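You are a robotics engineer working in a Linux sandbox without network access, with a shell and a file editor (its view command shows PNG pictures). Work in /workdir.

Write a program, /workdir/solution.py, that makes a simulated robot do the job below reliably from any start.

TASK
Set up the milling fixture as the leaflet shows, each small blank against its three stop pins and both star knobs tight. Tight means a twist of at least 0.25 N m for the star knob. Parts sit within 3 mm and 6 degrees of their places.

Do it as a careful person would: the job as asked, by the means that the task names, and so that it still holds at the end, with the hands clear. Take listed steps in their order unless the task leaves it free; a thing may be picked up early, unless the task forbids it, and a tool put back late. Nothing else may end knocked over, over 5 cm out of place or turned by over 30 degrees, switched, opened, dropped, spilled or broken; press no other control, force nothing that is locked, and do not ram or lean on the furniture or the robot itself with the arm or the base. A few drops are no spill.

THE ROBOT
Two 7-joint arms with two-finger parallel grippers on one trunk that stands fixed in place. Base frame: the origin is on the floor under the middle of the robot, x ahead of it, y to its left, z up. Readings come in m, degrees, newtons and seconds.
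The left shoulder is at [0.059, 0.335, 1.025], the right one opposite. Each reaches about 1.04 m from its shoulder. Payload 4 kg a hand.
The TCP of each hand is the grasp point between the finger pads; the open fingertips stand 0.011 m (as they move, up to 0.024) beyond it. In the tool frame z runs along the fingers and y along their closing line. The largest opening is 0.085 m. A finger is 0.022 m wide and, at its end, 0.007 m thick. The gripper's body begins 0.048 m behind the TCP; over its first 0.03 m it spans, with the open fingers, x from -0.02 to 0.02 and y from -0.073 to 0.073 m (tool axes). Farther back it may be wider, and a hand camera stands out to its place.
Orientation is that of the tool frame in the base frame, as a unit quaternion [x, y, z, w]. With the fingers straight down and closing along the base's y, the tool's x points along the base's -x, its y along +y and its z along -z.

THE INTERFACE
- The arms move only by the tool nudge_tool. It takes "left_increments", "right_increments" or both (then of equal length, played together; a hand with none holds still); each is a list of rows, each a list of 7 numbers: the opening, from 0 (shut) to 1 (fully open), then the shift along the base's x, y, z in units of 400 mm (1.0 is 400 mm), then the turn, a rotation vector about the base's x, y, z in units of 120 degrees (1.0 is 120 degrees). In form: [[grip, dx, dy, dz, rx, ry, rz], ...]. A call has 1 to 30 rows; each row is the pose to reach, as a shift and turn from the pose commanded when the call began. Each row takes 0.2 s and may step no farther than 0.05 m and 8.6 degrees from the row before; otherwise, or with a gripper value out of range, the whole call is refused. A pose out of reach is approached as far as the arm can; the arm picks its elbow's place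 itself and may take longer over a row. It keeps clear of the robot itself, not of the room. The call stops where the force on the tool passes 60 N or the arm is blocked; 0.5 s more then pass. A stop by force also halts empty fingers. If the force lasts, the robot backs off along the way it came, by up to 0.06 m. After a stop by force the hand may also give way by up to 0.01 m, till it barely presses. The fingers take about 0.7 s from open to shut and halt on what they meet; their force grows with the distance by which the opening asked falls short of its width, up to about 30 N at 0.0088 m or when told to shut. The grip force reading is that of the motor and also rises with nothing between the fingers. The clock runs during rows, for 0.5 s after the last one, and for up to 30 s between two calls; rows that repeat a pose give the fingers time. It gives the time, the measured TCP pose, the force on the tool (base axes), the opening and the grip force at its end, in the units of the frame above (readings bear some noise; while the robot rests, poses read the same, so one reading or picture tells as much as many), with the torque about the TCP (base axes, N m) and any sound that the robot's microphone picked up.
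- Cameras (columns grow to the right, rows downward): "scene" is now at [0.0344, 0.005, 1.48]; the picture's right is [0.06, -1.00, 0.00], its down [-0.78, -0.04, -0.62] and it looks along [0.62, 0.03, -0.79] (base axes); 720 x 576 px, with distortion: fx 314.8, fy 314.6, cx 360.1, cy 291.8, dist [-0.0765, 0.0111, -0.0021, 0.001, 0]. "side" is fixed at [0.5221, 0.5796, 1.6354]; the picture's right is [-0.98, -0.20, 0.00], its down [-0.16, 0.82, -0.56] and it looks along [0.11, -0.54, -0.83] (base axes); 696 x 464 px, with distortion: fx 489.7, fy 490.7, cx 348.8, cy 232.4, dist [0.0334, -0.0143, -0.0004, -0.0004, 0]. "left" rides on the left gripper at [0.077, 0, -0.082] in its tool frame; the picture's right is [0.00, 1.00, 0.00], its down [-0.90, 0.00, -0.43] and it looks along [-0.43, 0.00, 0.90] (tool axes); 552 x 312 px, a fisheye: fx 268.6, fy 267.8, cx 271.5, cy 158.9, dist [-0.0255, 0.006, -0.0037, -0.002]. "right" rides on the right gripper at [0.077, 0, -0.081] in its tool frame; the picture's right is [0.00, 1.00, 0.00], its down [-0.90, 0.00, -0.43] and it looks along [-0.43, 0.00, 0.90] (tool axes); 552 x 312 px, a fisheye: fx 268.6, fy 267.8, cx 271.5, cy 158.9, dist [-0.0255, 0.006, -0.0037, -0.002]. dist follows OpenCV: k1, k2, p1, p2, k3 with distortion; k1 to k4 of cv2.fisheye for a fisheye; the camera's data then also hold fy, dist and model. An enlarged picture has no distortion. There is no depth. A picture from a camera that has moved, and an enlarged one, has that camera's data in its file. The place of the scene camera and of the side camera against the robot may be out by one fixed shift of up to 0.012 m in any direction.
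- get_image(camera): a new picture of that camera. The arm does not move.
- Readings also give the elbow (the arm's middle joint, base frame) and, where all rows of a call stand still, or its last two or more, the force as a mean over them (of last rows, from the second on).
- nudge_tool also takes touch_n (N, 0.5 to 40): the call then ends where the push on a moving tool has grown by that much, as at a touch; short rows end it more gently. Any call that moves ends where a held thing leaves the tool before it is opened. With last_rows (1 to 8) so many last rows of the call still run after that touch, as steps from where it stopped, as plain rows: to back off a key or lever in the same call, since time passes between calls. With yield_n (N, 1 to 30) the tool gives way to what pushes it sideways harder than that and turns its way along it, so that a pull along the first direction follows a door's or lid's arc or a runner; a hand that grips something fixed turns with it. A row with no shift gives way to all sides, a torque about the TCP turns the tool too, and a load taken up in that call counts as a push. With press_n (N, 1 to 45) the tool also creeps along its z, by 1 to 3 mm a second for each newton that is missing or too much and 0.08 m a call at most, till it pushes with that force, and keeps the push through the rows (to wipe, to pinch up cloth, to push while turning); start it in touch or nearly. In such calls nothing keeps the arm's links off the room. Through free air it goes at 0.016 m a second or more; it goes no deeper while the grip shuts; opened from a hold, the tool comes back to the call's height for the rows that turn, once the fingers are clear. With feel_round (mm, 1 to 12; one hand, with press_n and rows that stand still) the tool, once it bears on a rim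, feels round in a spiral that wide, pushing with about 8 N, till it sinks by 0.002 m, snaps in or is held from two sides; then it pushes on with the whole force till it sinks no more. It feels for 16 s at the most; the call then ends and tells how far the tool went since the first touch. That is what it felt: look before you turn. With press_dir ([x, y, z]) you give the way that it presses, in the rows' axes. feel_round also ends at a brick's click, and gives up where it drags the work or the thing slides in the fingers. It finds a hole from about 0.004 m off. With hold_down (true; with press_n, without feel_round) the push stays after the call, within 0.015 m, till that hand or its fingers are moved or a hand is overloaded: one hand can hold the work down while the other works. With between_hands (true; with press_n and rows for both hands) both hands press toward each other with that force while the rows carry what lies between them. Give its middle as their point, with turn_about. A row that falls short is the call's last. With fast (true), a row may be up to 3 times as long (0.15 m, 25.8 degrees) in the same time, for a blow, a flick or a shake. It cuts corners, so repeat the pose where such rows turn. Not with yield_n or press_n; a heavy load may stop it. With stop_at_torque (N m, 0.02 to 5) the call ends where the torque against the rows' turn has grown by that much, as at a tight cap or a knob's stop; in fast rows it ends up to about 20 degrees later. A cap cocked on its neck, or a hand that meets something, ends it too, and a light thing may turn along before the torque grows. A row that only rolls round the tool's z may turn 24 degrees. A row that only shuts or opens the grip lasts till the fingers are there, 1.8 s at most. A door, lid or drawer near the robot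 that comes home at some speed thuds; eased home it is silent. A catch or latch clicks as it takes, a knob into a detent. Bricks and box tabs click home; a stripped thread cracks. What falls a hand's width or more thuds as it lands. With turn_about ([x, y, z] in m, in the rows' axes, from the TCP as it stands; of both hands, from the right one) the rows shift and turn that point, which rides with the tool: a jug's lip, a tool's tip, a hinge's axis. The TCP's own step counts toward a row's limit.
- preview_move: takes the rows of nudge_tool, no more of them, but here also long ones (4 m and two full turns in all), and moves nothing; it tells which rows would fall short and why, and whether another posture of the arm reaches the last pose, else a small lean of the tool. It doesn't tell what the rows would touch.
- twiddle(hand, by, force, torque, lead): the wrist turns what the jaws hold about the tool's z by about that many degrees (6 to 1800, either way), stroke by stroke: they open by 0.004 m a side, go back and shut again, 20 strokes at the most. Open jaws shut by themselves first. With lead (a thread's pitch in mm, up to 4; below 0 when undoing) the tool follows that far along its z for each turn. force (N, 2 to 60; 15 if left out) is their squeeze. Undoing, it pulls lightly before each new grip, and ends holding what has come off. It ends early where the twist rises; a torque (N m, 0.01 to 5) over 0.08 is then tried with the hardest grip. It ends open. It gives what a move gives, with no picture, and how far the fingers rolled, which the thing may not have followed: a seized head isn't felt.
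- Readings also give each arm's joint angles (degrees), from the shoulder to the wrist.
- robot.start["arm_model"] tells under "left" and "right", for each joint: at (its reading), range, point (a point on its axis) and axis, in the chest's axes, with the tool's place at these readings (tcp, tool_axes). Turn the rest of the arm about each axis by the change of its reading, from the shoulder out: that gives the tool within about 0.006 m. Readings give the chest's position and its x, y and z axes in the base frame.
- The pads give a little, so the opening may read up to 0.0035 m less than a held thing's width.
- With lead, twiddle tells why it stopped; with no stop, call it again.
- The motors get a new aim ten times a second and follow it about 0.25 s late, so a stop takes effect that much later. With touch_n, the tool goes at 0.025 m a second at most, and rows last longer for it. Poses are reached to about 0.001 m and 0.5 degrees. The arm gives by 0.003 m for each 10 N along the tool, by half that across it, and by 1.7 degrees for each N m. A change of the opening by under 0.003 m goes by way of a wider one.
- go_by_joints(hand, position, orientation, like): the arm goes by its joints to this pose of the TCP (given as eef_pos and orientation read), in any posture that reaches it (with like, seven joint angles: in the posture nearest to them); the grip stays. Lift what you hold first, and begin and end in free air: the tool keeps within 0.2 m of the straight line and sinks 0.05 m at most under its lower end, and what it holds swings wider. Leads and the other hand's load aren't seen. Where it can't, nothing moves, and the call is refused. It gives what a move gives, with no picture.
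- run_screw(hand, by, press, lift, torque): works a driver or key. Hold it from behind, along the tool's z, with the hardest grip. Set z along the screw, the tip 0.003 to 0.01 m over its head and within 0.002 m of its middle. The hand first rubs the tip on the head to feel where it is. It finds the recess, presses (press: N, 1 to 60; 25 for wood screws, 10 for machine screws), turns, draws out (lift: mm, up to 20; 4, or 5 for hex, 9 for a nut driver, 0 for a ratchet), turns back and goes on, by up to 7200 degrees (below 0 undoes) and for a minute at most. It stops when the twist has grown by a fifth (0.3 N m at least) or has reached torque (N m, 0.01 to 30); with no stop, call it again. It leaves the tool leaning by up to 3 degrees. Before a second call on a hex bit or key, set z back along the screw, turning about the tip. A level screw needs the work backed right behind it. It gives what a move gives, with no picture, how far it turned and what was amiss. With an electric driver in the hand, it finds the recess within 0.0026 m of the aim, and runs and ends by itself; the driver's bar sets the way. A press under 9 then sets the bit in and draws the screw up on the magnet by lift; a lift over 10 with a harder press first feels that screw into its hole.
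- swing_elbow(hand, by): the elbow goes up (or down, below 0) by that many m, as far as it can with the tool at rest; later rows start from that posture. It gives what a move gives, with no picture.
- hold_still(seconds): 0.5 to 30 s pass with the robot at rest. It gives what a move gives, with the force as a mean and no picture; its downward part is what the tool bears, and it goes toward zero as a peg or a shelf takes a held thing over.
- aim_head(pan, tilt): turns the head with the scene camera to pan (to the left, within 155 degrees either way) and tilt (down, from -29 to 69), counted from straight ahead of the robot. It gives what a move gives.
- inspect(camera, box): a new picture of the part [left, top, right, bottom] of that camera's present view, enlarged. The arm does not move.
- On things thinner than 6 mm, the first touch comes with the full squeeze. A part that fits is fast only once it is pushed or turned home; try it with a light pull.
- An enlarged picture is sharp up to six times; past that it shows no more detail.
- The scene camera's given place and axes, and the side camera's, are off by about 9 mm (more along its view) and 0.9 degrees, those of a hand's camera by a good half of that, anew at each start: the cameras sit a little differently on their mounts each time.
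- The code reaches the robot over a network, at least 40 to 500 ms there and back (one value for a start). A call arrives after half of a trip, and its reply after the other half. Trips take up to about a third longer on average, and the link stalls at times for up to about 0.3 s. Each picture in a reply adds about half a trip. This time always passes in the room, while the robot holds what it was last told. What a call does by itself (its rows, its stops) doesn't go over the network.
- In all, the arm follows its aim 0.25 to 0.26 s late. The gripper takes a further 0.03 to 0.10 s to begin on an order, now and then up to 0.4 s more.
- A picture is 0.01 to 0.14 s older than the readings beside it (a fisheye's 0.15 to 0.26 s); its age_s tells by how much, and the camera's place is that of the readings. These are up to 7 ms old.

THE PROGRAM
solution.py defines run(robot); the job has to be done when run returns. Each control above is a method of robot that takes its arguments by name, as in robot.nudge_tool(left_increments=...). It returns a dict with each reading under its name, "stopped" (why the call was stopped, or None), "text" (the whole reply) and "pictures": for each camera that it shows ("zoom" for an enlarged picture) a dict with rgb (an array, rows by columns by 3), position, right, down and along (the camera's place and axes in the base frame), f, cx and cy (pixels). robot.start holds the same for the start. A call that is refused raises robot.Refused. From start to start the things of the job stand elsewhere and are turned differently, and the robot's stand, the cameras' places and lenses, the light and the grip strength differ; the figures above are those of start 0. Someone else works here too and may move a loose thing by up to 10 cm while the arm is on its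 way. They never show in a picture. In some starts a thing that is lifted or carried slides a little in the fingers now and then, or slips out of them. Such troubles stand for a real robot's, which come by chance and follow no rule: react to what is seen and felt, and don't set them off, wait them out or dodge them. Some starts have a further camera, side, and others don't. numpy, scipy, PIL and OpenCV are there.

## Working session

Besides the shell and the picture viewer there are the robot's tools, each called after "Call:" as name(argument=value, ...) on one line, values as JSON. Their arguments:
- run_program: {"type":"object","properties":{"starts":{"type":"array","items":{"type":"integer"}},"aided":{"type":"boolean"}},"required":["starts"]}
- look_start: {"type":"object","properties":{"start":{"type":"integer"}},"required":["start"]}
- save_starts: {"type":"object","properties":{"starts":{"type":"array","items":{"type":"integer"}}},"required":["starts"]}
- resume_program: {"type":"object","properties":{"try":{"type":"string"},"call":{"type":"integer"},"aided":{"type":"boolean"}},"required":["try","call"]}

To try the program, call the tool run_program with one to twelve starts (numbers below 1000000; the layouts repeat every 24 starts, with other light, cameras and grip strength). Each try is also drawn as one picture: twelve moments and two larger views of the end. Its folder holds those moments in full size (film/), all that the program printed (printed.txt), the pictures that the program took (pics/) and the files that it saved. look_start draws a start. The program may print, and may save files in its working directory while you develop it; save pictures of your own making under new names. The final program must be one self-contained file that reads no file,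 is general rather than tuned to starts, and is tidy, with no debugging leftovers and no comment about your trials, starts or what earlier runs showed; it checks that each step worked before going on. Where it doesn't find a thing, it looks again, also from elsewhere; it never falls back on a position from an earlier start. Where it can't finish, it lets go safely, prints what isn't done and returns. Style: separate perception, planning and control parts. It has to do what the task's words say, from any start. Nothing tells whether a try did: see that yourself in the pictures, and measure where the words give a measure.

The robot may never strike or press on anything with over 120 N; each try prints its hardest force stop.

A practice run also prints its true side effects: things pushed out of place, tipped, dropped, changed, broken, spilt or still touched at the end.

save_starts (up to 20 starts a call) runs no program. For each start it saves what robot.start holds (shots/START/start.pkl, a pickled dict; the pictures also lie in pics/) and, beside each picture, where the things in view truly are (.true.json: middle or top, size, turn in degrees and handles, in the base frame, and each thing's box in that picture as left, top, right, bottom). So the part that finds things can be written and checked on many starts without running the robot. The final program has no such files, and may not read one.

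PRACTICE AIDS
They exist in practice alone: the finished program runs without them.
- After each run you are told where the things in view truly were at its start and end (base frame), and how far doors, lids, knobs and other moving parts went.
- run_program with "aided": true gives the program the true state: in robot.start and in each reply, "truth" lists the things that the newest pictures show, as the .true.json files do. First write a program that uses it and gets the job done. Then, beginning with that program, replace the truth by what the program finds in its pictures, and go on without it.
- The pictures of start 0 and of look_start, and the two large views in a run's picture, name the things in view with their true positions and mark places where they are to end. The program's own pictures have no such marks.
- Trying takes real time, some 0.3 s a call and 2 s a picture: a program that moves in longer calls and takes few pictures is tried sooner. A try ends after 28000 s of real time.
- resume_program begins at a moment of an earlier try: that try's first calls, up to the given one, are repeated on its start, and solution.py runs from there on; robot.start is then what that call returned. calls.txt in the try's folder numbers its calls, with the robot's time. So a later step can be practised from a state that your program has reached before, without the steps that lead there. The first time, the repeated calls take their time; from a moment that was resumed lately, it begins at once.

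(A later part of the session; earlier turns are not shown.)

```bash
cd /workdir; cat src/d_control.py
```

```text
# ======================================================================================================
# Control: the arms and the cameras
# ======================================================================================================

class Arm:
    """One arm, moved by absolute poses. The robot takes increments, so its aim is tracked here."""

    def __init__(self, robot, side):
        self.robot, self.side = robot, side
        self.reading = robot.start
        self.aim = self.pose
        self.opening = FULL_OPENING

    def read(self, name):
        return np.array(self.reading[f'{self.side}_{name}'], float)

    @property
    def pose(self):
        pose = shift(*self.read('eef_pos') * 1000)
        pose[:3, :3] = Rotation.from_quat(self.read('orientation')).as_matrix()
        return pose

    @property
    def width(self):
        return float(self.read('gripper_width')) * 1000

    @property
    def force(self):
        return self.read('mean force' if f'{self.side}_mean force' in self.reading else 'force')

    @property
    def is_parked(self):
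        return np.linalg.norm(difference(self.pose, PARKED[self.side]), axis=1).max() < 20

    def twist_about(self, point):
        """The torque on the tool, in N m, about the upright line through a point."""
        lever = (origin(self.pose) - point) / 1000
        return self.read('wrist_torque')[2] + np.cross(lever, self.force)[2]

    def move(self, *waypoints, opening=None, step=35.0, rest=1, **options):
        """Goes through the waypoints on straight lines. Returns False if something stopped it."""
        if opening is not None:
            self.opening = opening
        poses = [self.aim]
        for waypoint in waypoints:
            start = poses[-1]
            offset, rotation = difference(start, waypoint)
            count = int(np.ceil(max(np.linalg.norm(offset) / step, np.linalg.norm(rotation) / 8.2) - 1e-3))
            poses += [blend(start, waypoint, (k + 1) / count) for k in range(count)]
        poses = poses[1:] + poses[-1:] * rest
        return all(self.play(poses[first:first + 30], options) for first in range(0, len(poses), 30))

    def settle(self, pose, within=0.7):
        """Makes up for what the arm is still off a nearby pose."""
        for _ in range(3):
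            offset, rotation = difference(self.pose, pose)
            if np.abs(offset).max() < within and np.abs(rotation).max() < 1.0:
                break
            self.move(shift(*0.8 * offset) @ turn_about(origin(self.aim), 0.5 * rotation) @ self.aim, step=10.0)
            if np.linalg.norm(self.force) > 3:
                break

    def swing_to(self, pose):
        """Goes by the joints to a pose high in free air, into the posture that is most like the parked one."""
        try:
            self.reading = self.robot.go_by_joints(
                hand=self.side, position=(origin(pose) / 1000).tolist(), like=PARKED_JOINTS,
                orientation=Rotation.from_matrix(pose[:3, :3]).as_quat().tolist())
        except self.robot.Refused:
            with contextlib.suppress(self.robot.Refused):
                self.reading = self.robot.swing_elbow(hand=self.side, by=0.2)
        self.aim = self.pose

    def straighten(self):
        """At the parking place, brings a drifted elbow back up and out of the scene camera's view."""
        if np.abs(self.read('joint angles') - PARKED_JOINTS).max() > 15:
            self.swing_to(PARKED[self.side])

    def play(self, poses, options):
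        rows = []
        for pose in poses:
            offset, rotation = difference(self.aim, pose)
            rows.append([self.opening / FULL_OPENING, *(offset / 400).tolist(), *(rotation / 120).tolist()])
        try:
            self.reading = self.robot.nudge_tool(**{f'{self.side}_increments': rows}, **options)
        except self.robot.Refused as refusal:
            raise Trouble(f'a move of the {self.side} hand was refused') from refusal
        if self.reading['stopped'] or 'out of reach' in self.reading['text']:
            self.aim = self.pose
            return False
        offset, rotation = difference(poses[-1], self.pose)
        if np.linalg.norm(self.force) > 2.5:
            self.aim = poses[-1]
        elif np.abs(offset).max() > 3.5 or np.abs(rotation).max() > 1.5:
            self.aim = self.pose
        else:
            self.aim = blend(poses[-1], self.pose, 0.15)
        return True


class Cameras:
    """Takes enlarged pictures and corrects their poses by what is known of each camera's mount."""

    def __init__(self, robot):
        self.robot = robot
        self.lenses = dict(robot.start['pictures'])
        self.mounts = {name: np.eye(4) for name in self.lenses}

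    def turn_head(self, pan, down):
        self.robot.aim_head(pan=pan, tilt=down)
        self.lenses['scene'] = self.robot.get_image(camera='scene')['pictures']['scene']

    def enlarge(self, name, directions):
        """A picture of the box that holds these directions, given in the camera's frame."""
        lens = self.lenses[name]
        matrix = np.array([[lens['f'], 0, lens['cx']], [0, lens.get('fy', lens['f']), lens['cy']], [0, 0, 1]])
        model = cv2.fisheye if lens.get('model') == 'fisheye' else cv2
        pixels = model.projectPoints(np.array(directions, float).reshape(1, -1, 3), np.zeros(3), np.zeros(3),
                                     matrix, np.array(lens.get('dist', np.zeros(4)), float))[0].reshape(-1, 2)
        size = np.array(lens['rgb'].shape[1::-1])
        low = pixels.min(axis=0).clip(0, size - 40)
        high = pixels.max(axis=0).clip(low + 40, size)
        reply = self.robot.inspect(camera=name, box=[int(value) for value in (*low, *high)])
        return View(reply['pictures']['zoom'], self.mounts[name])

    def scene(self, low, high, z):
        """The scene camera's picture of a level rectangle."""
        corners = [(x, y, z) for x in (low[0], high[0]) for y in (low[1], high[1])]
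        camera = View(self.lenses['scene'], self.mounts['scene']).pose
        return self.enlarge('scene', apply(inverse(camera), corners))

    def hand(self, arm, target, radius):
        """A hand camera's picture of a ball round the target, with the fingers marked as hiding."""
        offset = apply(inverse(arm.pose), target) - CAMERA_ON_TOOL
        right = np.array([0.0, 1.0, 0.0])
        middle = np.array([right, np.cross(CAMERA_AXIS, right), CAMERA_AXIS]) @ offset
        fingers = [apply(arm.pose, [(x, *corner) for corner in block for x in (low, high)])
                   for block, low, high in gripper_blocks(round(arm.width))[:11]]
        return self.enlarge(arm.side, middle + circle(radius, 0, 16)).hiding(fingers, 3)


class Hand:
    """What one arm and its camera can do with a part."""

    def __init__(self, arm, cameras, plate):
        self.arm, self.cameras, self.plate = arm, cameras, plate
        self.held = None            # the part between the fingers, with its pose in the tool frame
        self.taken_from = None      # the pose at which that part lay

    @property
    def held_pose(self):
        return self.arm.pose @ self.held.pose

    def check_hold(self):
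        if self.held and self.arm.width < 4:
            name, self.held = self.held.kind.name, None
            raise Trouble(f'a {name} slipped out of the fingers')

    def travel(self, pose, obstacles, opening=None):
        """Goes over the obstacles to a pose in free air."""
        arm = self.arm
        points = gripper_points(round(max(arm.width, opening or 0)))[::3]
        if self.held:
            points = np.r_[points, self.held.points(self.held.kind.shank)]
        for _ in range(3):
            arrived = arm.move(*plan_path(arm.aim, pose, points, obstacles), opening=opening, rest=2)
            self.check_hold()
            if arrived or np.linalg.norm(difference(arm.pose, pose)[0]) < 5:
                return
            if 'out of reach' in arm.reading['text']:
                arm.move(raised(arm.aim, FREE_AIR - arm.aim[2, 3]))
                if arm.pose[2, 3] > FREE_AIR - 40:
                    arm.swing_to(raised(pose, FREE_AIR - 40 - pose[2, 3]))
            elif 'left the tool' not in arm.reading['text']:
                break
        raise Trouble(f'the {arm.side} hand was stopped on its way')

    def look(self, thing, reach):
        """Where a thing stands, within reach of where it is expected."""
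        kind = thing.kind
        middle = apply(thing.pose, [0, 0, kind.height / 2])
        if kind in (BLANK, WASHER) and thing.pose[2, 3] > self.plate[2, 3]:
            view = registered(self.cameras.hand(self.arm, middle, 72 + reach), self.plate)
            pose, support = locate(view, Thing(BLANK_ON_PLATE if kind is BLANK else kind, thing.pose), reach)
        else:
            pose, support = locate(self.cameras.hand(self.arm, middle, kind.length / 2 + reach + 12), thing, reach)
        if support < 0.55:
            raise NotSeen(f'the {kind.name} is not where it should be')
        return pose

    def grip(self, transfer, obstacles):
        """Shuts the fingers on a part, after a last look at one that stands."""
        arm, part = self.arm, transfer.part
        above = part.kind.height + 15
        self.travel(raised(part.pose @ transfer.grip, above), obstacles, transfer.opening)
        if tilt(part.pose) < 0.1 and part.kind.hull is not None:
            part.pose = self.look(part, 7.0)
        tool = part.pose @ transfer.grip
        arm.move(raised(tool, above - 8), tool, step=5.0, touch_n=5.0)
        if arm.pose[2, 3] > tool[2, 3] + 3:
            raise Trouble(f'the fingers met something beside the {part.kind.name}')
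        arm.settle(tool)
        arm.move(opening=0.0, rest=3)
        held = inverse(transfer.grip)
        held[[0, 2], 3] = (inverse(arm.pose) @ part.pose)[[0, 2], 3]
        self.held, self.taken_from = Thing(part.kind, held), None
        if abs(arm.width - transfer.width) > 3.5:
            raise Trouble(f'the fingers missed the {part.kind.name}')

    def bring(self, target, obstacles):
        """Lifts the held part and carries it to just over where it enters its place."""
        arm, kind = self.arm, self.held.kind
        if self.taken_from is None:
            self.taken_from = self.held_pose
        arm.move(raised(arm.aim, kind.shank + 8), step=6.0)
        self.check_hold()
        entry = raised(target, kind.entry + 3) @ inverse(self.held.pose)
        self.travel(raised(entry, 9), obstacles)
        if arm.move(entry, step=4.5, touch_n=4.0):
            arm.settle(entry)
        self.check_hold()

    def lower(self, height, pushes=(5.0,)):
        """Lowers the held part to a height, with each push in turn if it sticks. Returns how far it is short."""
        for push in pushes:
            self.arm.move(raised(self.arm.aim, height - self.held_pose[2, 3]), step=2.5, rest=2, touch_n=push)
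            self.check_hold()
            short = self.held_pose[2, 3] - height
            if short < 1.5:
                break
        return short

    def insert(self, height, slack):
        """Lowers the held part into its hole or over its stud, feeling round if it bears on the rim."""
        short = self.lower(height, (5.0, 7.0))
        if short > slack:
            self.arm.move(rest=2, press_n=9.0, press_dir=[0, 0, -1], feel_round=5)
            self.arm.aim = self.arm.pose
        if short > 1.5 and self.lower(height, (10.0, 12.0)) > slack:
            raise Trouble(f'the {self.held.kind.name} did not go home')

    def slide(self, pose, reach=3.0):
        """Looks how the held part lies in the fingers and slides it to this pose, its weight on what is under it."""
        arm = self.arm
        level = shift(*origin(self.held_pose)[:2], pose[2, 3]) @ turn(z=heading(self.held_pose))
        self.held.pose = inverse(arm.pose) @ self.look(Thing(self.held.kind, level), reach)
        for _ in range(5):
            offset, rotation = difference(self.held_pose, pose)
            if np.abs(offset[:2]).max() < 0.35 and abs(rotation[2]) < 0.35:
                break
            step = shift(*0.8 * offset[:2], np.clip(0.15 * arm.force[2], -0.3, 0.3))
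            arm.move(step @ turn_about(origin(pose), (0, 0, 0.8 * rotation[2])) @ arm.aim, step=1.0, rest=3)
            self.check_hold()
            if np.linalg.norm(arm.force[:2]) > 5:
                break

    def hover(self, pose, reach=3.0):
        """Brings the held part, by sight and at its present height, exactly over this pose."""
        self.slide(raised(pose, self.held_pose[2, 3] - pose[2, 3]), reach)

    def release(self):
        """Opens the fingers a little and draws them up clear of the part."""
        arm, kind = self.arm, self.held.kind
        self.held = None
        arm.move(opening=min(arm.width + LEAST_PLAY, FULL_OPENING), rest=3)
        arm.move(raised(arm.aim, kind.height + 15), step=12.0, rest=2)

    def put_back(self, obstacles):
        """Sets the held part down, if possible where it came from."""
        with contextlib.suppress(Trouble):
            self.bring(self.taken_from, obstacles)
        if self.held:
            with contextlib.suppress(Trouble):
                self.lower(self.taken_from[2, 3], (4.0, 6.0))

    def drag(self, transfer, obstacles):
        """Presses the fingertips on a part and slides it over the bench."""
        arm, part = self.arm, transfer.part
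        self.travel(raised(part.pose @ transfer.grip, 30), obstacles, transfer.opening)
        tool = self.look(part, 7.0) @ transfer.grip
        arm.move(raised(tool, 20), tool, step=5.0, touch_n=4.0)
        press = {'press_n': 8.0, 'press_dir': [0, 0, -1]}
        arm.move(rest=5, **press)
        arm.move(shift(*difference(part.pose, transfer.target)[0]) @ arm.aim, step=4.0, rest=2, **press)
        arm.move(raised(arm.aim, 30), step=10.0)

    def sweep(self, transfer, obstacles):
        """Pushes a part along with the shut fingers, gently."""
        arm, tool = self.arm, transfer.part.pose @ transfer.grip
        self.travel(raised(tool, 30), obstacles, transfer.opening)
        arm.move(raised(tool, 20), tool, step=5.0, touch_n=4.0)
        arm.move(transfer.target @ transfer.grip, step=4.0, touch_n=3.0)
        arm.move(raised(arm.aim, 30), step=10.0)

    def screw_down(self, place):
        """Turns the held knob, which bears on its stud, down to its place and tight, a lobe each stroke."""
        arm = self.arm
        axis = origin(place)
        seated = shift(*axis - origin(self.held_pose)) @ arm.pose
        height, angle, width = self.held_pose[2, 3] - axis[2], 0.0, arm.width
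        self.taken_from = None

        def arc(end):
            angles = np.linspace(angle, end, int(abs(end - angle) / 8.1) + 2)[1:]
            return [raised(turn_about(axis, (0, 0, value)) @ seated, height) for value in angles]

        twists = []                 # read after each short turn, since the knob began to bear
        for stroke in range(100):
            if angle < -30:
                arm.move(opening=width + 12, rest=2)
                arm.move(*arc(angle + KNOB.period))
                arm.move(opening=0.0, rest=2)
                self.check_hold()
                angle += KNOB.period
            height = max(1.0, height - THREAD_PITCH * KNOB.period / 360)
            if twists:
                stopped = not arm.move(*arc(angle - 7), rest=3)
            else:
                press = {'press_n': 3.0, 'press_dir': [0, 0, -1]} if stroke < 3 else {}
                stopped = not arm.move(*arc(-KNOB.period / 2), rest=2, stop_at_torque=0.35, **press)
            angle = wrap(heading(arm.pose) - heading(seated))
            twists.append(max(arm.twist_about(axis), 0.15 * stopped))
            if is_tight(twists):
                return
            if max(twists[-3:]) < 0.1 and max(twists) < TIGHT:
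                twists = []
        raise Trouble('the star knob did not come tight')


def is_tight(twists):
    """Judges a knob by the twists read after short turns. These are unsteady, and weak fingers slip round it."""
    if len(twists) >= 3 and np.mean(twists[-3:]) > 1.7 * TIGHT and min(twists[-3:]) > TIGHT:
        return True
    return len(twists) >= 16 and sorted(twists)[-3] > 1.15 * TIGHT
```

```bash
cd /workdir; cat src/e_job.py; cat dev/wrap.py; cat dev/p.sh
```

```text
# ======================================================================================================
# The job
# ======================================================================================================

SEARCH_AREA = (450, -350), (1000, 400), 765     # corners and rough height of where a fixture can be worked on
SNUG = 0.7                      # the pins have play, so a blank is pushed this far past its first touch


class Job:
    def __init__(self, robot):
        self.arms = {side: Arm(robot, side) for side in SHOULDERS}
        self.cameras = Cameras(robot)
        self.hands = {}
        self.plate = None
        self.views = []             # the scene camera's latest pictures of the bench
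        self.loose = []             # what stands round the fixture
        self.fallen = []            # a part that lies where it fell
        self.fitted = []            # parts that felt right in their places, but have not been seen there yet
        self.placed = []            # parts that have been seen in their places
        self.emptied = []           # parts that a hand has gone for, at the places where they stood

    def obstacles(self):
        return fixture_things(self.plate) + self.loose + self.fitted + self.placed + list(map(bounds, self.fallen))

    def stock(self, kind):
        return [thing for thing in self.loose if thing.kind is kind]

    def park(self, side):
        if not self.arms[side].is_parked:
            self.hands[side].travel(PARKED[side], self.obstacles())
            self.arms[side].straighten()

    def use(self, side):
        """The hand on this side, with the other one out of its way."""
        self.park('left' if side == 'right' else 'right')
        return self.hands[side]

    # ---- Getting ready ---------------------------------------------------------------------------------

    def turn_hands_round(self):
        """Brings the hand cameras to the far side, where they look down on a leaning hand's work."""
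        for side, arm in self.arms.items():
            for _ in range(3):
                unwound = leaning(np.copysign(90, inward(side) * arm.read('joint angles')[-1]), 0)
                arm.move(shift(*(origin(arm.pose) + origin(PARKED[side])) / 2) @ unwound, PARKED[side])
                arm.straighten()
                if arm.is_parked:
                    break
            else:
                raise Trouble(f'the {side} hand could not be turned round')

    def sight_plate(self):
        """The plate's rough pose and a sighting of its rings by the scene camera."""
        for pan, down in ((0, 50), (15, 45), (-15, 55), (0, 40)):
            plate = find_plate(self.cameras.scene(*SEARCH_AREA), *SEARCH_AREA)
            sighting = plate is not None and sight_rings('scene', self.cameras.scene(*plate_area(plate)), plate)
            if sighting:
                return plate, sighting
            self.cameras.turn_head(pan, down)
        raise Trouble('the fixture plate was not found')

    def measure_plate(self):
        """Finds the plate, and calibrates all cameras on its rings."""
        plate, from_afar = self.sight_plate()
        sightings = []
        for side, arm in self.arms.items():
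            for higher in (0, 25, 50):
                new = []
                for pose in calibration_poses(side, plate):
                    arm.move(raised(pose, higher), rest=3)
                    new.append(sight_rings(side, self.cameras.hand(arm, origin(plate), 115), plate))
                new = list(filter(None, new))
                result = calibrate_hands(sightings + new, plate) if len(new) >= 4 else None
                if result:
                    break
            arm.move(PARKED[side])
            arm.straighten()
            if not result:
                raise Trouble(f'the {side} camera could not measure the plate')
            sightings += new
            plate, mounts = result
            self.cameras.mounts.update(mounts)
        self.plate = plate
        self.hands = {side: Hand(arm, self.cameras, plate) for side, arm in self.arms.items()}
        self.cameras.mounts['scene'] = calibrate_fixed_camera(from_afar, plate)

    # ---- Looking ---------------------------------------------------------------------------------------

    def take_stock(self, goals=()):
        """With both hands out of the way, sees what is on the bench and which of the goals are filled."""
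        for side in self.arms:
            with contextlib.suppress(Trouble):
                self.park(side)
        low, high = work_area(self.plate)
        middle, bench = self.plate[1, 3], self.plate[2, 3] - PLATE_THICKNESS
        self.views = [self.cameras.scene(low, (high[0], middle + 70), bench),
                      self.cameras.scene((low[0], middle - 70), high, bench)]
        self.fallen = []
        self.loose = [thing for thing in Survey(self.views, self.plate).things if not thing.is_among(self.emptied)]
        if goals:
            view = self.cameras.scene(*plate_area(raised(self.plate, goals[0].pose[2, 3] - self.plate[2, 3])))
            for goal in goals:
                self.note(goal, find_at(view, goal))

    def note(self, goal, part):
        """Records the part that was seen at a goal, as placed or as still to be put right."""
        if part:
            offset, rotation = difference(goal.pose, part.pose)
            true = np.linalg.norm(offset) < 3.5 and (goal.kind.period != 180 or abs(rotation[2]) < 4)
            if true and (goal in self.fitted or goal.kind in (CLAMP, WASHER)):
                self.placed.append(goal)
            elif not goal.kind.shank:
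                self.loose.append(part)
        self.fitted = without(goal, self.fitted)

    def view_from(self, side, pose, target, radius):
        """A hand camera's picture from this tool pose, or from as near to it as the arm gets."""
        hand = self.use(side)
        with contextlib.suppress(Trouble):
            hand.travel(pose, self.obstacles(), OPEN_TO_LOOK)
        return self.cameras.hand(hand.arm, target, radius)

    def close_views(self, point, radius):
        """Pictures of a point from several sides by a hand's camera; none if no hand reaches."""
        side, poses = plan_close_look(point, self.obstacles()) or (None, [])
        return (self.view_from(side, pose, point, radius) for pose in poses)

    def overviews(self):
        """Pictures of the whole bench from above, by the hands' cameras."""
        return (self.view_from(side, pose, target, 230)
                for side in self.arms for pose, target in overview_poses(side, self.plate))

    def search_goals(self, goals):
        """Looks from near by for parts at their goals."""
        for goal in goals:
            if not goal.is_among(self.loose):
                parts = (find_at(view, goal) for view in self.close_views(origin(goal.pose), 70))
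                self.note(goal, next(filter(None, parts), None))

    def search_bench(self):
        """Looks from above for things that the scene camera has missed."""
        self.emptied = []
        self.loose += [thing for thing in Survey(list(self.overviews()), self.plate).things
                       if not thing.is_among(self.loose)]

    def search_fallen(self, kind):
        """Looks for a part that lies in any way, first from afar and then from above."""
        best, least = None, 0.42
        for view in itertools.chain(self.views, self.overviews()):
            for spot in spot_fallen(view, kind, self.plate, self.obstacles())[:2]:
                part, misfit = locate_fallen(list(self.close_views(spot, 60 + kind.height / 2)), kind, spot,
                                             self.obstacles())
                if misfit < 0.33:
                    return part
                if misfit < least:
                    best, least = part, misfit
        return best

    def search_washer(self):
        """Looks for a washer that lies flat round the tray or on the way from there to the studs."""
        low, high = self.plate[:2, 3] - [260, 165], self.plate[:2, 3] + [110, 165]
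        view = self.cameras.scene(low, high, self.plate[2, 3])
        self.loose += filter(None, [find_flat(view, WASHER, low, high, self.obstacles())])

    # ---- Working ---------------------------------------------------------------------------------------

    def open(self, goals):
        return [goal for goal in goals if goal not in self.placed]

    def do_step(self, goals):
        """One step of the leaflet: fits its parts, checks them by sight and makes good what went wrong."""
        for _ in range(14):
            try:
                self.advance(self.open(goals))
            except Trouble as trouble:
                print(f'Trying again, as {trouble}.')
                self.empty_hands()
            self.take_stock(self.open(goals))
            if not self.open(goals):
                return
        raise Trouble(f'a {goals[0].kind.name} could not be fitted')

    def empty_hands(self):
        for hand in self.hands.values():
            if hand.held and hand.taken_from is not None:
                self.emptied = [part for part in self.emptied if distance_to(part, origin(hand.taken_from)) > 0]
                hand.put_back(self.obstacles())
            if hand.held:
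                hand.release()

    def advance(self, goals):
        """Fits parts at the goals, or else does what makes a part ready to be taken."""
        kind = goals[0].kind

        def lacking():
            return len(self.stock(kind)) < len(self.open(goals))

        if lacking() and kind is WASHER:
            self.search_washer()
        if lacking() and not kind.shank:
            self.search_goals(goals)
        if lacking() and kind.shank and len(self.stock(RACK)) < 2:
            self.search_bench()
        if lacking() and kind in AS_FALLEN:
            part = self.search_fallen(AS_FALLEN[kind])
            if part and stands_in(part, self.free_holes(goals)):
                filled = [goal for goal in goals if goal.is_among([part])]
                self.placed += filled
                self.loose += [] if filled else [part]
            elif part and self.rescue(part, goals):
                return
        if lacking() and not kind.shank and not self.stock(kind):
            self.search_bench()
        for goal in self.open(goals):
            there = [part for part in self.stock(kind) if goal.is_among([part])]
            transfer = plan_transfer(there or self.stock(kind), goal, self.obstacles())
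            if transfer:
                self.fit(transfer, goal)
        if self.open(goals) and not self.fitted:
            self.drag_clear(self.open(goals)[0])

    def fit(self, transfer, goal):
        """Takes a part, brings it to its goal and seats it."""
        method = {BLANK: self.seat_blank, KNOB: self.screw_on}.get(goal.kind, self.put_in)
        method(self.use(transfer.side), transfer, goal)
        self.fitted.append(goal)

    def take(self, hand, transfer):
        if transfer.part.kind is not BLANK:
            self.emptied.append(transfer.part)
        hand.grip(transfer, self.obstacles())
        self.loose.remove(transfer.part)

    def put_in(self, hand, transfer, goal):
        """Puts a peg into its hole, or a clamp or a washer over its stud."""
        self.take(hand, transfer)
        hand.bring(transfer.target, self.obstacles())
        if goal.kind is WASHER:
            with contextlib.suppress(NotSeen):
                hand.hover(transfer.target)
        hand.insert(transfer.target[2, 3] - 0.3, slack=2.0 if goal.kind is WASHER else 5.5)
        hand.release()

    def seat_blank(self, hand, transfer, goal):
        """Lays a blank on its buttons and slides it against its pins, by sight."""
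        toward = toward_pins(goal, self.plate)
        clear, near, snug = (shift(*amount * toward) @ transfer.target for amount in (-2.5, -0.8, SNUG))
        if goal.is_among([transfer.part]):
            # Gripped off its middle, the blank is drawn away from its pins and cannot lever them out.
            self.take(hand, replace(transfer, grip=shift(*-1.2 * toward @ transfer.part.pose[:3, :3]) @ transfer.grip))
        else:
            self.take(hand, transfer)
            hand.bring(clear, self.obstacles())
            hand.hover(clear, reach=7.0)
            if hand.lower(clear[2, 3] - 1.2, (4.0, 6.0)) > 10:
                raise Trouble('the small blank did not come down on its buttons')
            hand.taken_from = None
        for pose in (near, snug, snug):
            hand.slide(pose)
        hand.release()
        if np.abs(press_on_pins(Thing(BLANK, hand.look(Thing(BLANK, snug), 3.0)), self.plate) - SNUG).max() > 0.7:
            raise Trouble('the small blank does not lie snug against its pins')

    def screw_on(self, hand, transfer, goal):
        """Sets a knob on its stud, unless it is there, and screws it tight."""
        self.take(hand, transfer)
        if not goal.is_among([transfer.part]):
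            hand.bring(transfer.target, self.obstacles())
            if abs(hand.lower(goal.pose[2, 3]) - KNOB.entry) > 2.5:
                raise Trouble('the star knob does not bear squarely on its stud')
        hand.screw_down(goal.pose)
        hand.release()

    def drag_clear(self, goal):
        """Slides a part away from whatever keeps the fingers from gripping it."""
        transfer = not goal.kind.shank and plan_drag(self.stock(goal.kind), goal, self.obstacles())
        if not transfer:
            raise Trouble(f'no {goal.kind.name} lies where it can be taken')
        self.use(transfer.side).drag(transfer, self.obstacles())

    def free_holes(self, goals):
        """The empty holes, at the goals and in the racks, that can take a peg."""
        holes = holes_in(self.stock(RACK)) + [goal.pose for goal in goals] if goals[0].kind.shank else []
        return [hole for hole in holes if floor_under(origin(hole), self.obstacles()) < hole[2, 3] + 2]

    def rescue(self, part, goals):
        """Brings a fallen part a step nearer to standing as it should. False if no hand can get at it."""
        obstacles, holes = self.obstacles(), self.free_holes(goals)
        self.fallen = [part]
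        transfer = plan_rescue(part, holes, self.plate, obstacles)
        if transfer is None:
            transfer = plan_sweep(part, self.plate, obstacles)
            if transfer:
                self.use(transfer.side).sweep(transfer, self.obstacles())
            return transfer is not None
        hand, part = self.use(transfer.side), Thing(part.kind, transfer.target)
        hand.grip(transfer, self.obstacles())
        hand.bring(part.pose, obstacles)
        if stands_in(part, holes, HIGHEST_RELEASE):
            hand.insert(part.pose[2, 3], slack=2.5)
            self.fitted = [goal for goal in goals if goal.is_among([part])]
        else:
            hand.lower(part.pose[2, 3])
        hand.release()
        self.emptied = []
        return True

    def report(self, trouble):
        missing = [(len(step) - sum(part.kind is step[0].kind for part in self.placed), step[0].kind.name)
                   for step in leaflet_steps(np.eye(4))]
        print(f'Stopped, as {trouble}. Not fitted:', ', '.join(f'{count} x {name}' for count, name in missing if count))


def run(robot):
    job = Job(robot)
    try:
        job.turn_hands_round()
        job.measure_plate()
        job.take_stock()
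        for goals in leaflet_steps(job.plate):
            job.do_step(goals)
        print('The fixture is set up.')
    except Trouble as trouble:
        job.report(trouble)


# ---------------- development harness (not part of the final program) ----------------
import pickle as _pk, time as _time, traceback as _tb, sys as _sys
np.set_printoptions(precision=1, suppress=True, linewidth=200)
_LOG = []; _VIEWS = []; _FILE = [None]; _N = [0]
def _p(*a):
    if _FILE[0] is None: _FILE[0] = open('trace.txt', 'w')
    print(*a, file=_FILE[0], flush=True)
def _fmt(x):
    if isinstance(x, np.ndarray) and x.shape == (4, 4):
        return f'<{x[0,3]:.1f} {x[1,3]:.1f} {x[2,3]:.1f} h{heading(x):.1f} t{np.degrees(np.arccos(min(1,abs(x[2,2])))):.1f}>'
    if isinstance(x, Thing): return x.kind.name + _fmt(x.pose)
    if isinstance(x, Kind): return x.name
    if isinstance(x, View): return f'view{getattr(x, "_id", "")}'
    if isinstance(x, Arm): return x.side
    if isinstance(x, (float, np.floating)): return f'{x:.2f}'
    if isinstance(x, (tuple, list)): return '(' + ', '.join(map(_fmt, x[:8])) + (' ...%d' % len(x) if len(x) > 8 else '') + ')' if len(x) < 5 and (isinstance(x, tuple) or not any(isinstance(t, Thing) for t in x)) else f'[{len(x)}]'
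    if isinstance(x, dict): return str({k: _fmt(v) for k, v in x.items()})
    if isinstance(x, np.ndarray): return str(x) if x.size < 7 else f'arr{x.shape}'
    if hasattr(x, '__dataclass_fields__'): return type(x).__name__ + '(' + ', '.join(_fmt(getattr(x, k)) for k in x.__dataclass_fields__) + ')'
    return repr(x) if isinstance(x, (int, str, bool, type(None), np.bool_, np.integer)) else ''
def _trace(owner, name):
    f = owner.get(name) if isinstance(owner, dict) else getattr(owner, name, None)
    if f is None: return
    def g(*a, **k):
        t = _time.process_time()
        if not isinstance(owner, dict): _p('>>', name, *[_fmt(x) for x in a[1:]])
        try: r = f(*a, **k)
        except Trouble as e:
            _p('!!', name, type(e).__name__, e); raise
        if isinstance(owner, dict) or r is not None: _p('  =', name, *[_fmt(x) for x in a], '->', _fmt(r), f'{_time.process_time()-t:.1f}s')
        return r
    if isinstance(owner, dict): owner[name] = g
    else: setattr(owner, name, g)
class _Robot:
    def __init__(s, r): s._r = r; s.start = r.start; s.Refused = r.Refused; s._truth = {}
    def __getattr__(s, name):
        f = getattr(s._r, name)
        def g(**k):
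            _inject(k); r = f(**k); _N[0] += 1
            if 't' in r and name != 'aim_head':
                h = k.get('hand') or ('left' if 'left_increments' in k else 'right' if 'right_increments' in k else s._h); s._h = h
                rows = k.get(h + '_increments', [[0]*7]); o = {a: b for a, b in k.items() if 'increments' not in a and name != 'go_by_joints'}
                T = shift(*np.array(r[h+'_eef_pos'])*1000); T[:3,:3] = Rotation.from_quat(r[h+'_orientation']).as_matrix()
                extra = [l for l in r['text'].split('\n') if not l.startswith(('left_', 'right_', 'chest', 'head', 't:')) and 'joints allow' not in l]
                _p(f'{_N[0]} t{r["t"]} {h[0]} {"" if name=="nudge_tool" else name} n{len(rows)} g{rows[-1][0]*85:.0f} d{np.array(rows[-1][1:4])*400}', o or '', _fmt(T), 'F', np.array(r.get(h+'_mean force', r[h+'_force'])), 'T', r[h+'_wrist_torque'], f'w{r[h+"_gripper_width"]*1000:.1f}/{r[h+"_gripper_force"]:.0f}', ('q %s' % [int(v) for v in r[h+'_joint angles']]) if len(rows) > 12 or name != 'nudge_tool' else '', ('STOP ' + r['stopped'].split(': ', 1)[-1].replace('the force on the tool changed by as much as was asked', 'touch').split('; the commanded')[0]) if r['stopped'] else '', [l for l in extra if l != r['stopped']] or '')
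            for i, t in enumerate(r.get('truth') or []):
                key = (t['name'], tuple(t['centre']), t.get('tilt'))
                if not any(k[0] == key[0] and np.abs(np.subtract(k[1], key[1])).max() < (0.0005 if 'blank' in k[0] and k[1][2] > .78 else 0.0015) and abs((k[2] or 0) - (key[2] or 0)) < 2 for k in s._truth):
                    s._truth[key] = 1
                    _p('      truth', t['name'], t['centre'], 'yaw', t.get('yaw'), 'tilt', t.get('tilt'), {a: b for a, b in t.items() if a not in ('name', 'centre', 'yaw', 'tilt', 'size', 'foot_top_z', 'box')} or '')
            if name == 'inspect': _LOG.append(r['pictures']['zoom'])
            return r
        return g
def _install():
    enlarge = Cameras.enlarge
    def e(s, *a):
        v = enlarge(s, *a); v._id = len(_VIEWS); _VIEWS.append((_LOG[-1], v.pose, v.hidden, a[0], _N[0])); return v
    Cameras.enlarge = e
    for n in _FUNCS: _trace(globals(), n)
    for c in _CLASSES:
        c = globals().get(c)
        for n in list(vars(c)) if c else []:
            if callable(vars(c)[n]) and not n.startswith('_') and n not in _QUIET and not isinstance(vars(c)[n], staticmethod): _trace(c, n)
    init = Survey.__init__
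    def si(s, *a, **k):
        loc = globals()['locate']; globals()['locate'] = _locate0
        try: init(s, *a, **k)
        finally: globals()['locate'] = loc
        _p('  survey', _fmt(a[0]), ' '.join(_fmt(t) for t in s.things if t.kind not in (PIN, BUTTON, RIB)), sum(t.kind is BUTTON for t in s.things), sum(t.kind is PIN for t in s.things))
    Survey.__init__ = si
    fr = sight_rings
    def fr2(*a):
        loc = globals()['locate']; globals()['locate'] = _locate0
        try: return fr(*a)
        finally: globals()['locate'] = loc
    globals()['sight_rings'] = fr2
    ff = find_flat
    def ff2(*a):
        loc = globals()['locate']; globals()['locate'] = _locate0
        try: return ff(*a)
        finally: globals()['locate'] = loc
    globals()['find_flat'] = ff2
    rg = registered
    def rg2(*a):
        loc = globals()['locate']; globals()['locate'] = _locate0
        try: v = rg(*a); _p('  = registered', (origin(v.pose) - origin(a[0].pose))[:2]); return v
        finally: globals()['locate'] = loc
    globals()['registered'] = rg2
    ji = Job.__init__
    def j(s, *a): ji(s, *a); _JOB.append(s)
    Job.__init__ = j
    def snap(name):
        f = getattr(Job, name)
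        def g(s, *a):
            _SNAP[_N[0]] = dict(loose=_pack(s.loose), placed=_pack(s.placed), fitted=_pack(s.fitted)); _p('## snapshot', _N[0], len(s.placed), len(s.fitted))
            if name == 'fit' and _DROP.get(a[1].kind):
                _ARM[0] = a[0].side if _DROP[a[1].kind].pop(0) else None
            return f(s, *a)
        setattr(Job, name, g)
    snap('fit'); snap('advance')
    hv = Cameras.hand
    def h(s, arm, *a):
        v = hv(s, arm, *a); _VIEWS[v._id] = _VIEWS[v._id][:2] + (v.hidden,) + _VIEWS[v._id][3:]; hd = _JOB[0].hands[arm.side].held if _JOB[0].hands else None
        _TOOLS[v._id] = (arm.pose, arm.width, hd and _pack([hd])[0]); return v
    Cameras.hand = h
_SNAP = {}; _TOOLS = {}; _DROP = {}; _ARM = [None]; _RNG = np.random.default_rng()
def _inject(k):
    if not _ARM[0] or 'touch_n' in k: return
    h = _JOB[0].hands[_ARM[0]]; rows = k.get(_ARM[0] + '_increments')
    if h.held and rows and len(rows) > 6 and np.linalg.norm(rows[-1][1:3]) > 0.1:
        i = _RNG.integers(0, len(rows) - 2); _ARM[0] = None; _p('## DROP row', i, 'of', len(rows))
        rows += [list(rows[-1]) for _ in range(min(3, 30 - len(rows)))]
        for r in rows[i:i + 3]: r[0] = (h.arm.width + 12) / 85
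        rows += [[0.0] + rows[-1][1:]] * min(3, 30 - len(rows))
def _pack(things): return [(t.kind.name, t.kind.length, t.kind.width, t.kind.height, t.pose.copy()) for t in things]
def _unpack(items):
    known = {k.name: k for k in list(globals().values())[::-1] if isinstance(k, Kind)}
    return [Thing(known.get(n) or Kind(n, l, w, h, 1), p) for n, l, w, h, p in items]
def _restore(robot, state):
    robot.start = {**robot.start, 'pictures': {n: {**p, 'rgb': np.zeros(p['rgb'], np.uint8)} for n, p in state['lenses'].items()}}
    job = Job(robot); job.plate = state['plate']; job.cameras.mounts = state['mounts']; job.hands = {s: Hand(a, job.cameras, job.plate) for s, a in job.arms.items()}; _N[0] = state['call']
    job.loose = _unpack(state['loose']); job.steps = leaflet_steps(job.plate)
    same = lambda items: [g for s in job.steps for g in s if any(np.allclose(g.pose, t.pose) for t in _unpack(items))]
    job.placed = same(state['placed']); job.fitted = same(state.get('fitted', []))
    for a in job.arms.values(): a.opening = 0.0 if a.read('gripper_force') > 10 else min(85.0, a.width)
    return job
_JOB = []; _locate0 = locate
_FUNCS = ['locate', 'calibrate_hands', 'plan_drag', 'spot_fallen', 'locate_fallen', 'settled', 'plan_rescue', 'find_flat', 'plan_sweep', 'press_on_pins']
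_CLASSES = ['Job', 'Hand']; _QUIET = ['obstacles', 'look', 'stock', 'use', 'open', 'note', 'close_views', 'view_from', 'overviews', 'sight_plate', 'release', 'check_hold', 'park', 'travel', 'rise']
_run0 = run
def run(robot):
    _install(); t0 = _time.time()
    try: globals().get('_main', _run0)(_Robot(robot))
    except Exception as e: print('CRASH', repr(e)[:100]); _p(_tb.format_exc())
    finally:
        j = _JOB[0] if _JOB else None
        _pk.dump(dict(views=[({**p, 'rgb': cv2.imencode('.png', p['rgb'])[1]}, pose, np.packbits(h), n, c) for p, pose, h, n, c in _VIEWS], plate=j and j.plate, mounts=j and j.cameras.mounts, snap=_SNAP, tools=_TOOLS, lenses=j and {n: {**p, 'rgb': p['rgb'].shape} for n, p in j.cameras.lenses.items()}), open('log.pkl', 'wb'))
        print(f'real {_time.time()-t0:.0f}s cpu {_time.process_time():.0f}s')
#!/bin/sh
awk -v a=$2 -v b=$3 '/^[0-9]+ t/{c=$1} c>=a&&c<=b' /workdir/runs/$1/trace.txt | grep -v '^>> [lpbt]\|^!! [ra]\|settled\|search_peg\|snapshot' | sed "s/{'touch_n': \([0-9.]*\)}/tn\1/; s/{'press_n': \([0-9.]*\)[^}]*}/pr\1/; s/ t[0-9.]* \([lr]\) / \1/; s/  */ /g; s/rest button/B/g; s/stop pin/P/g" | cut -c1-${4:-210}; echo
```

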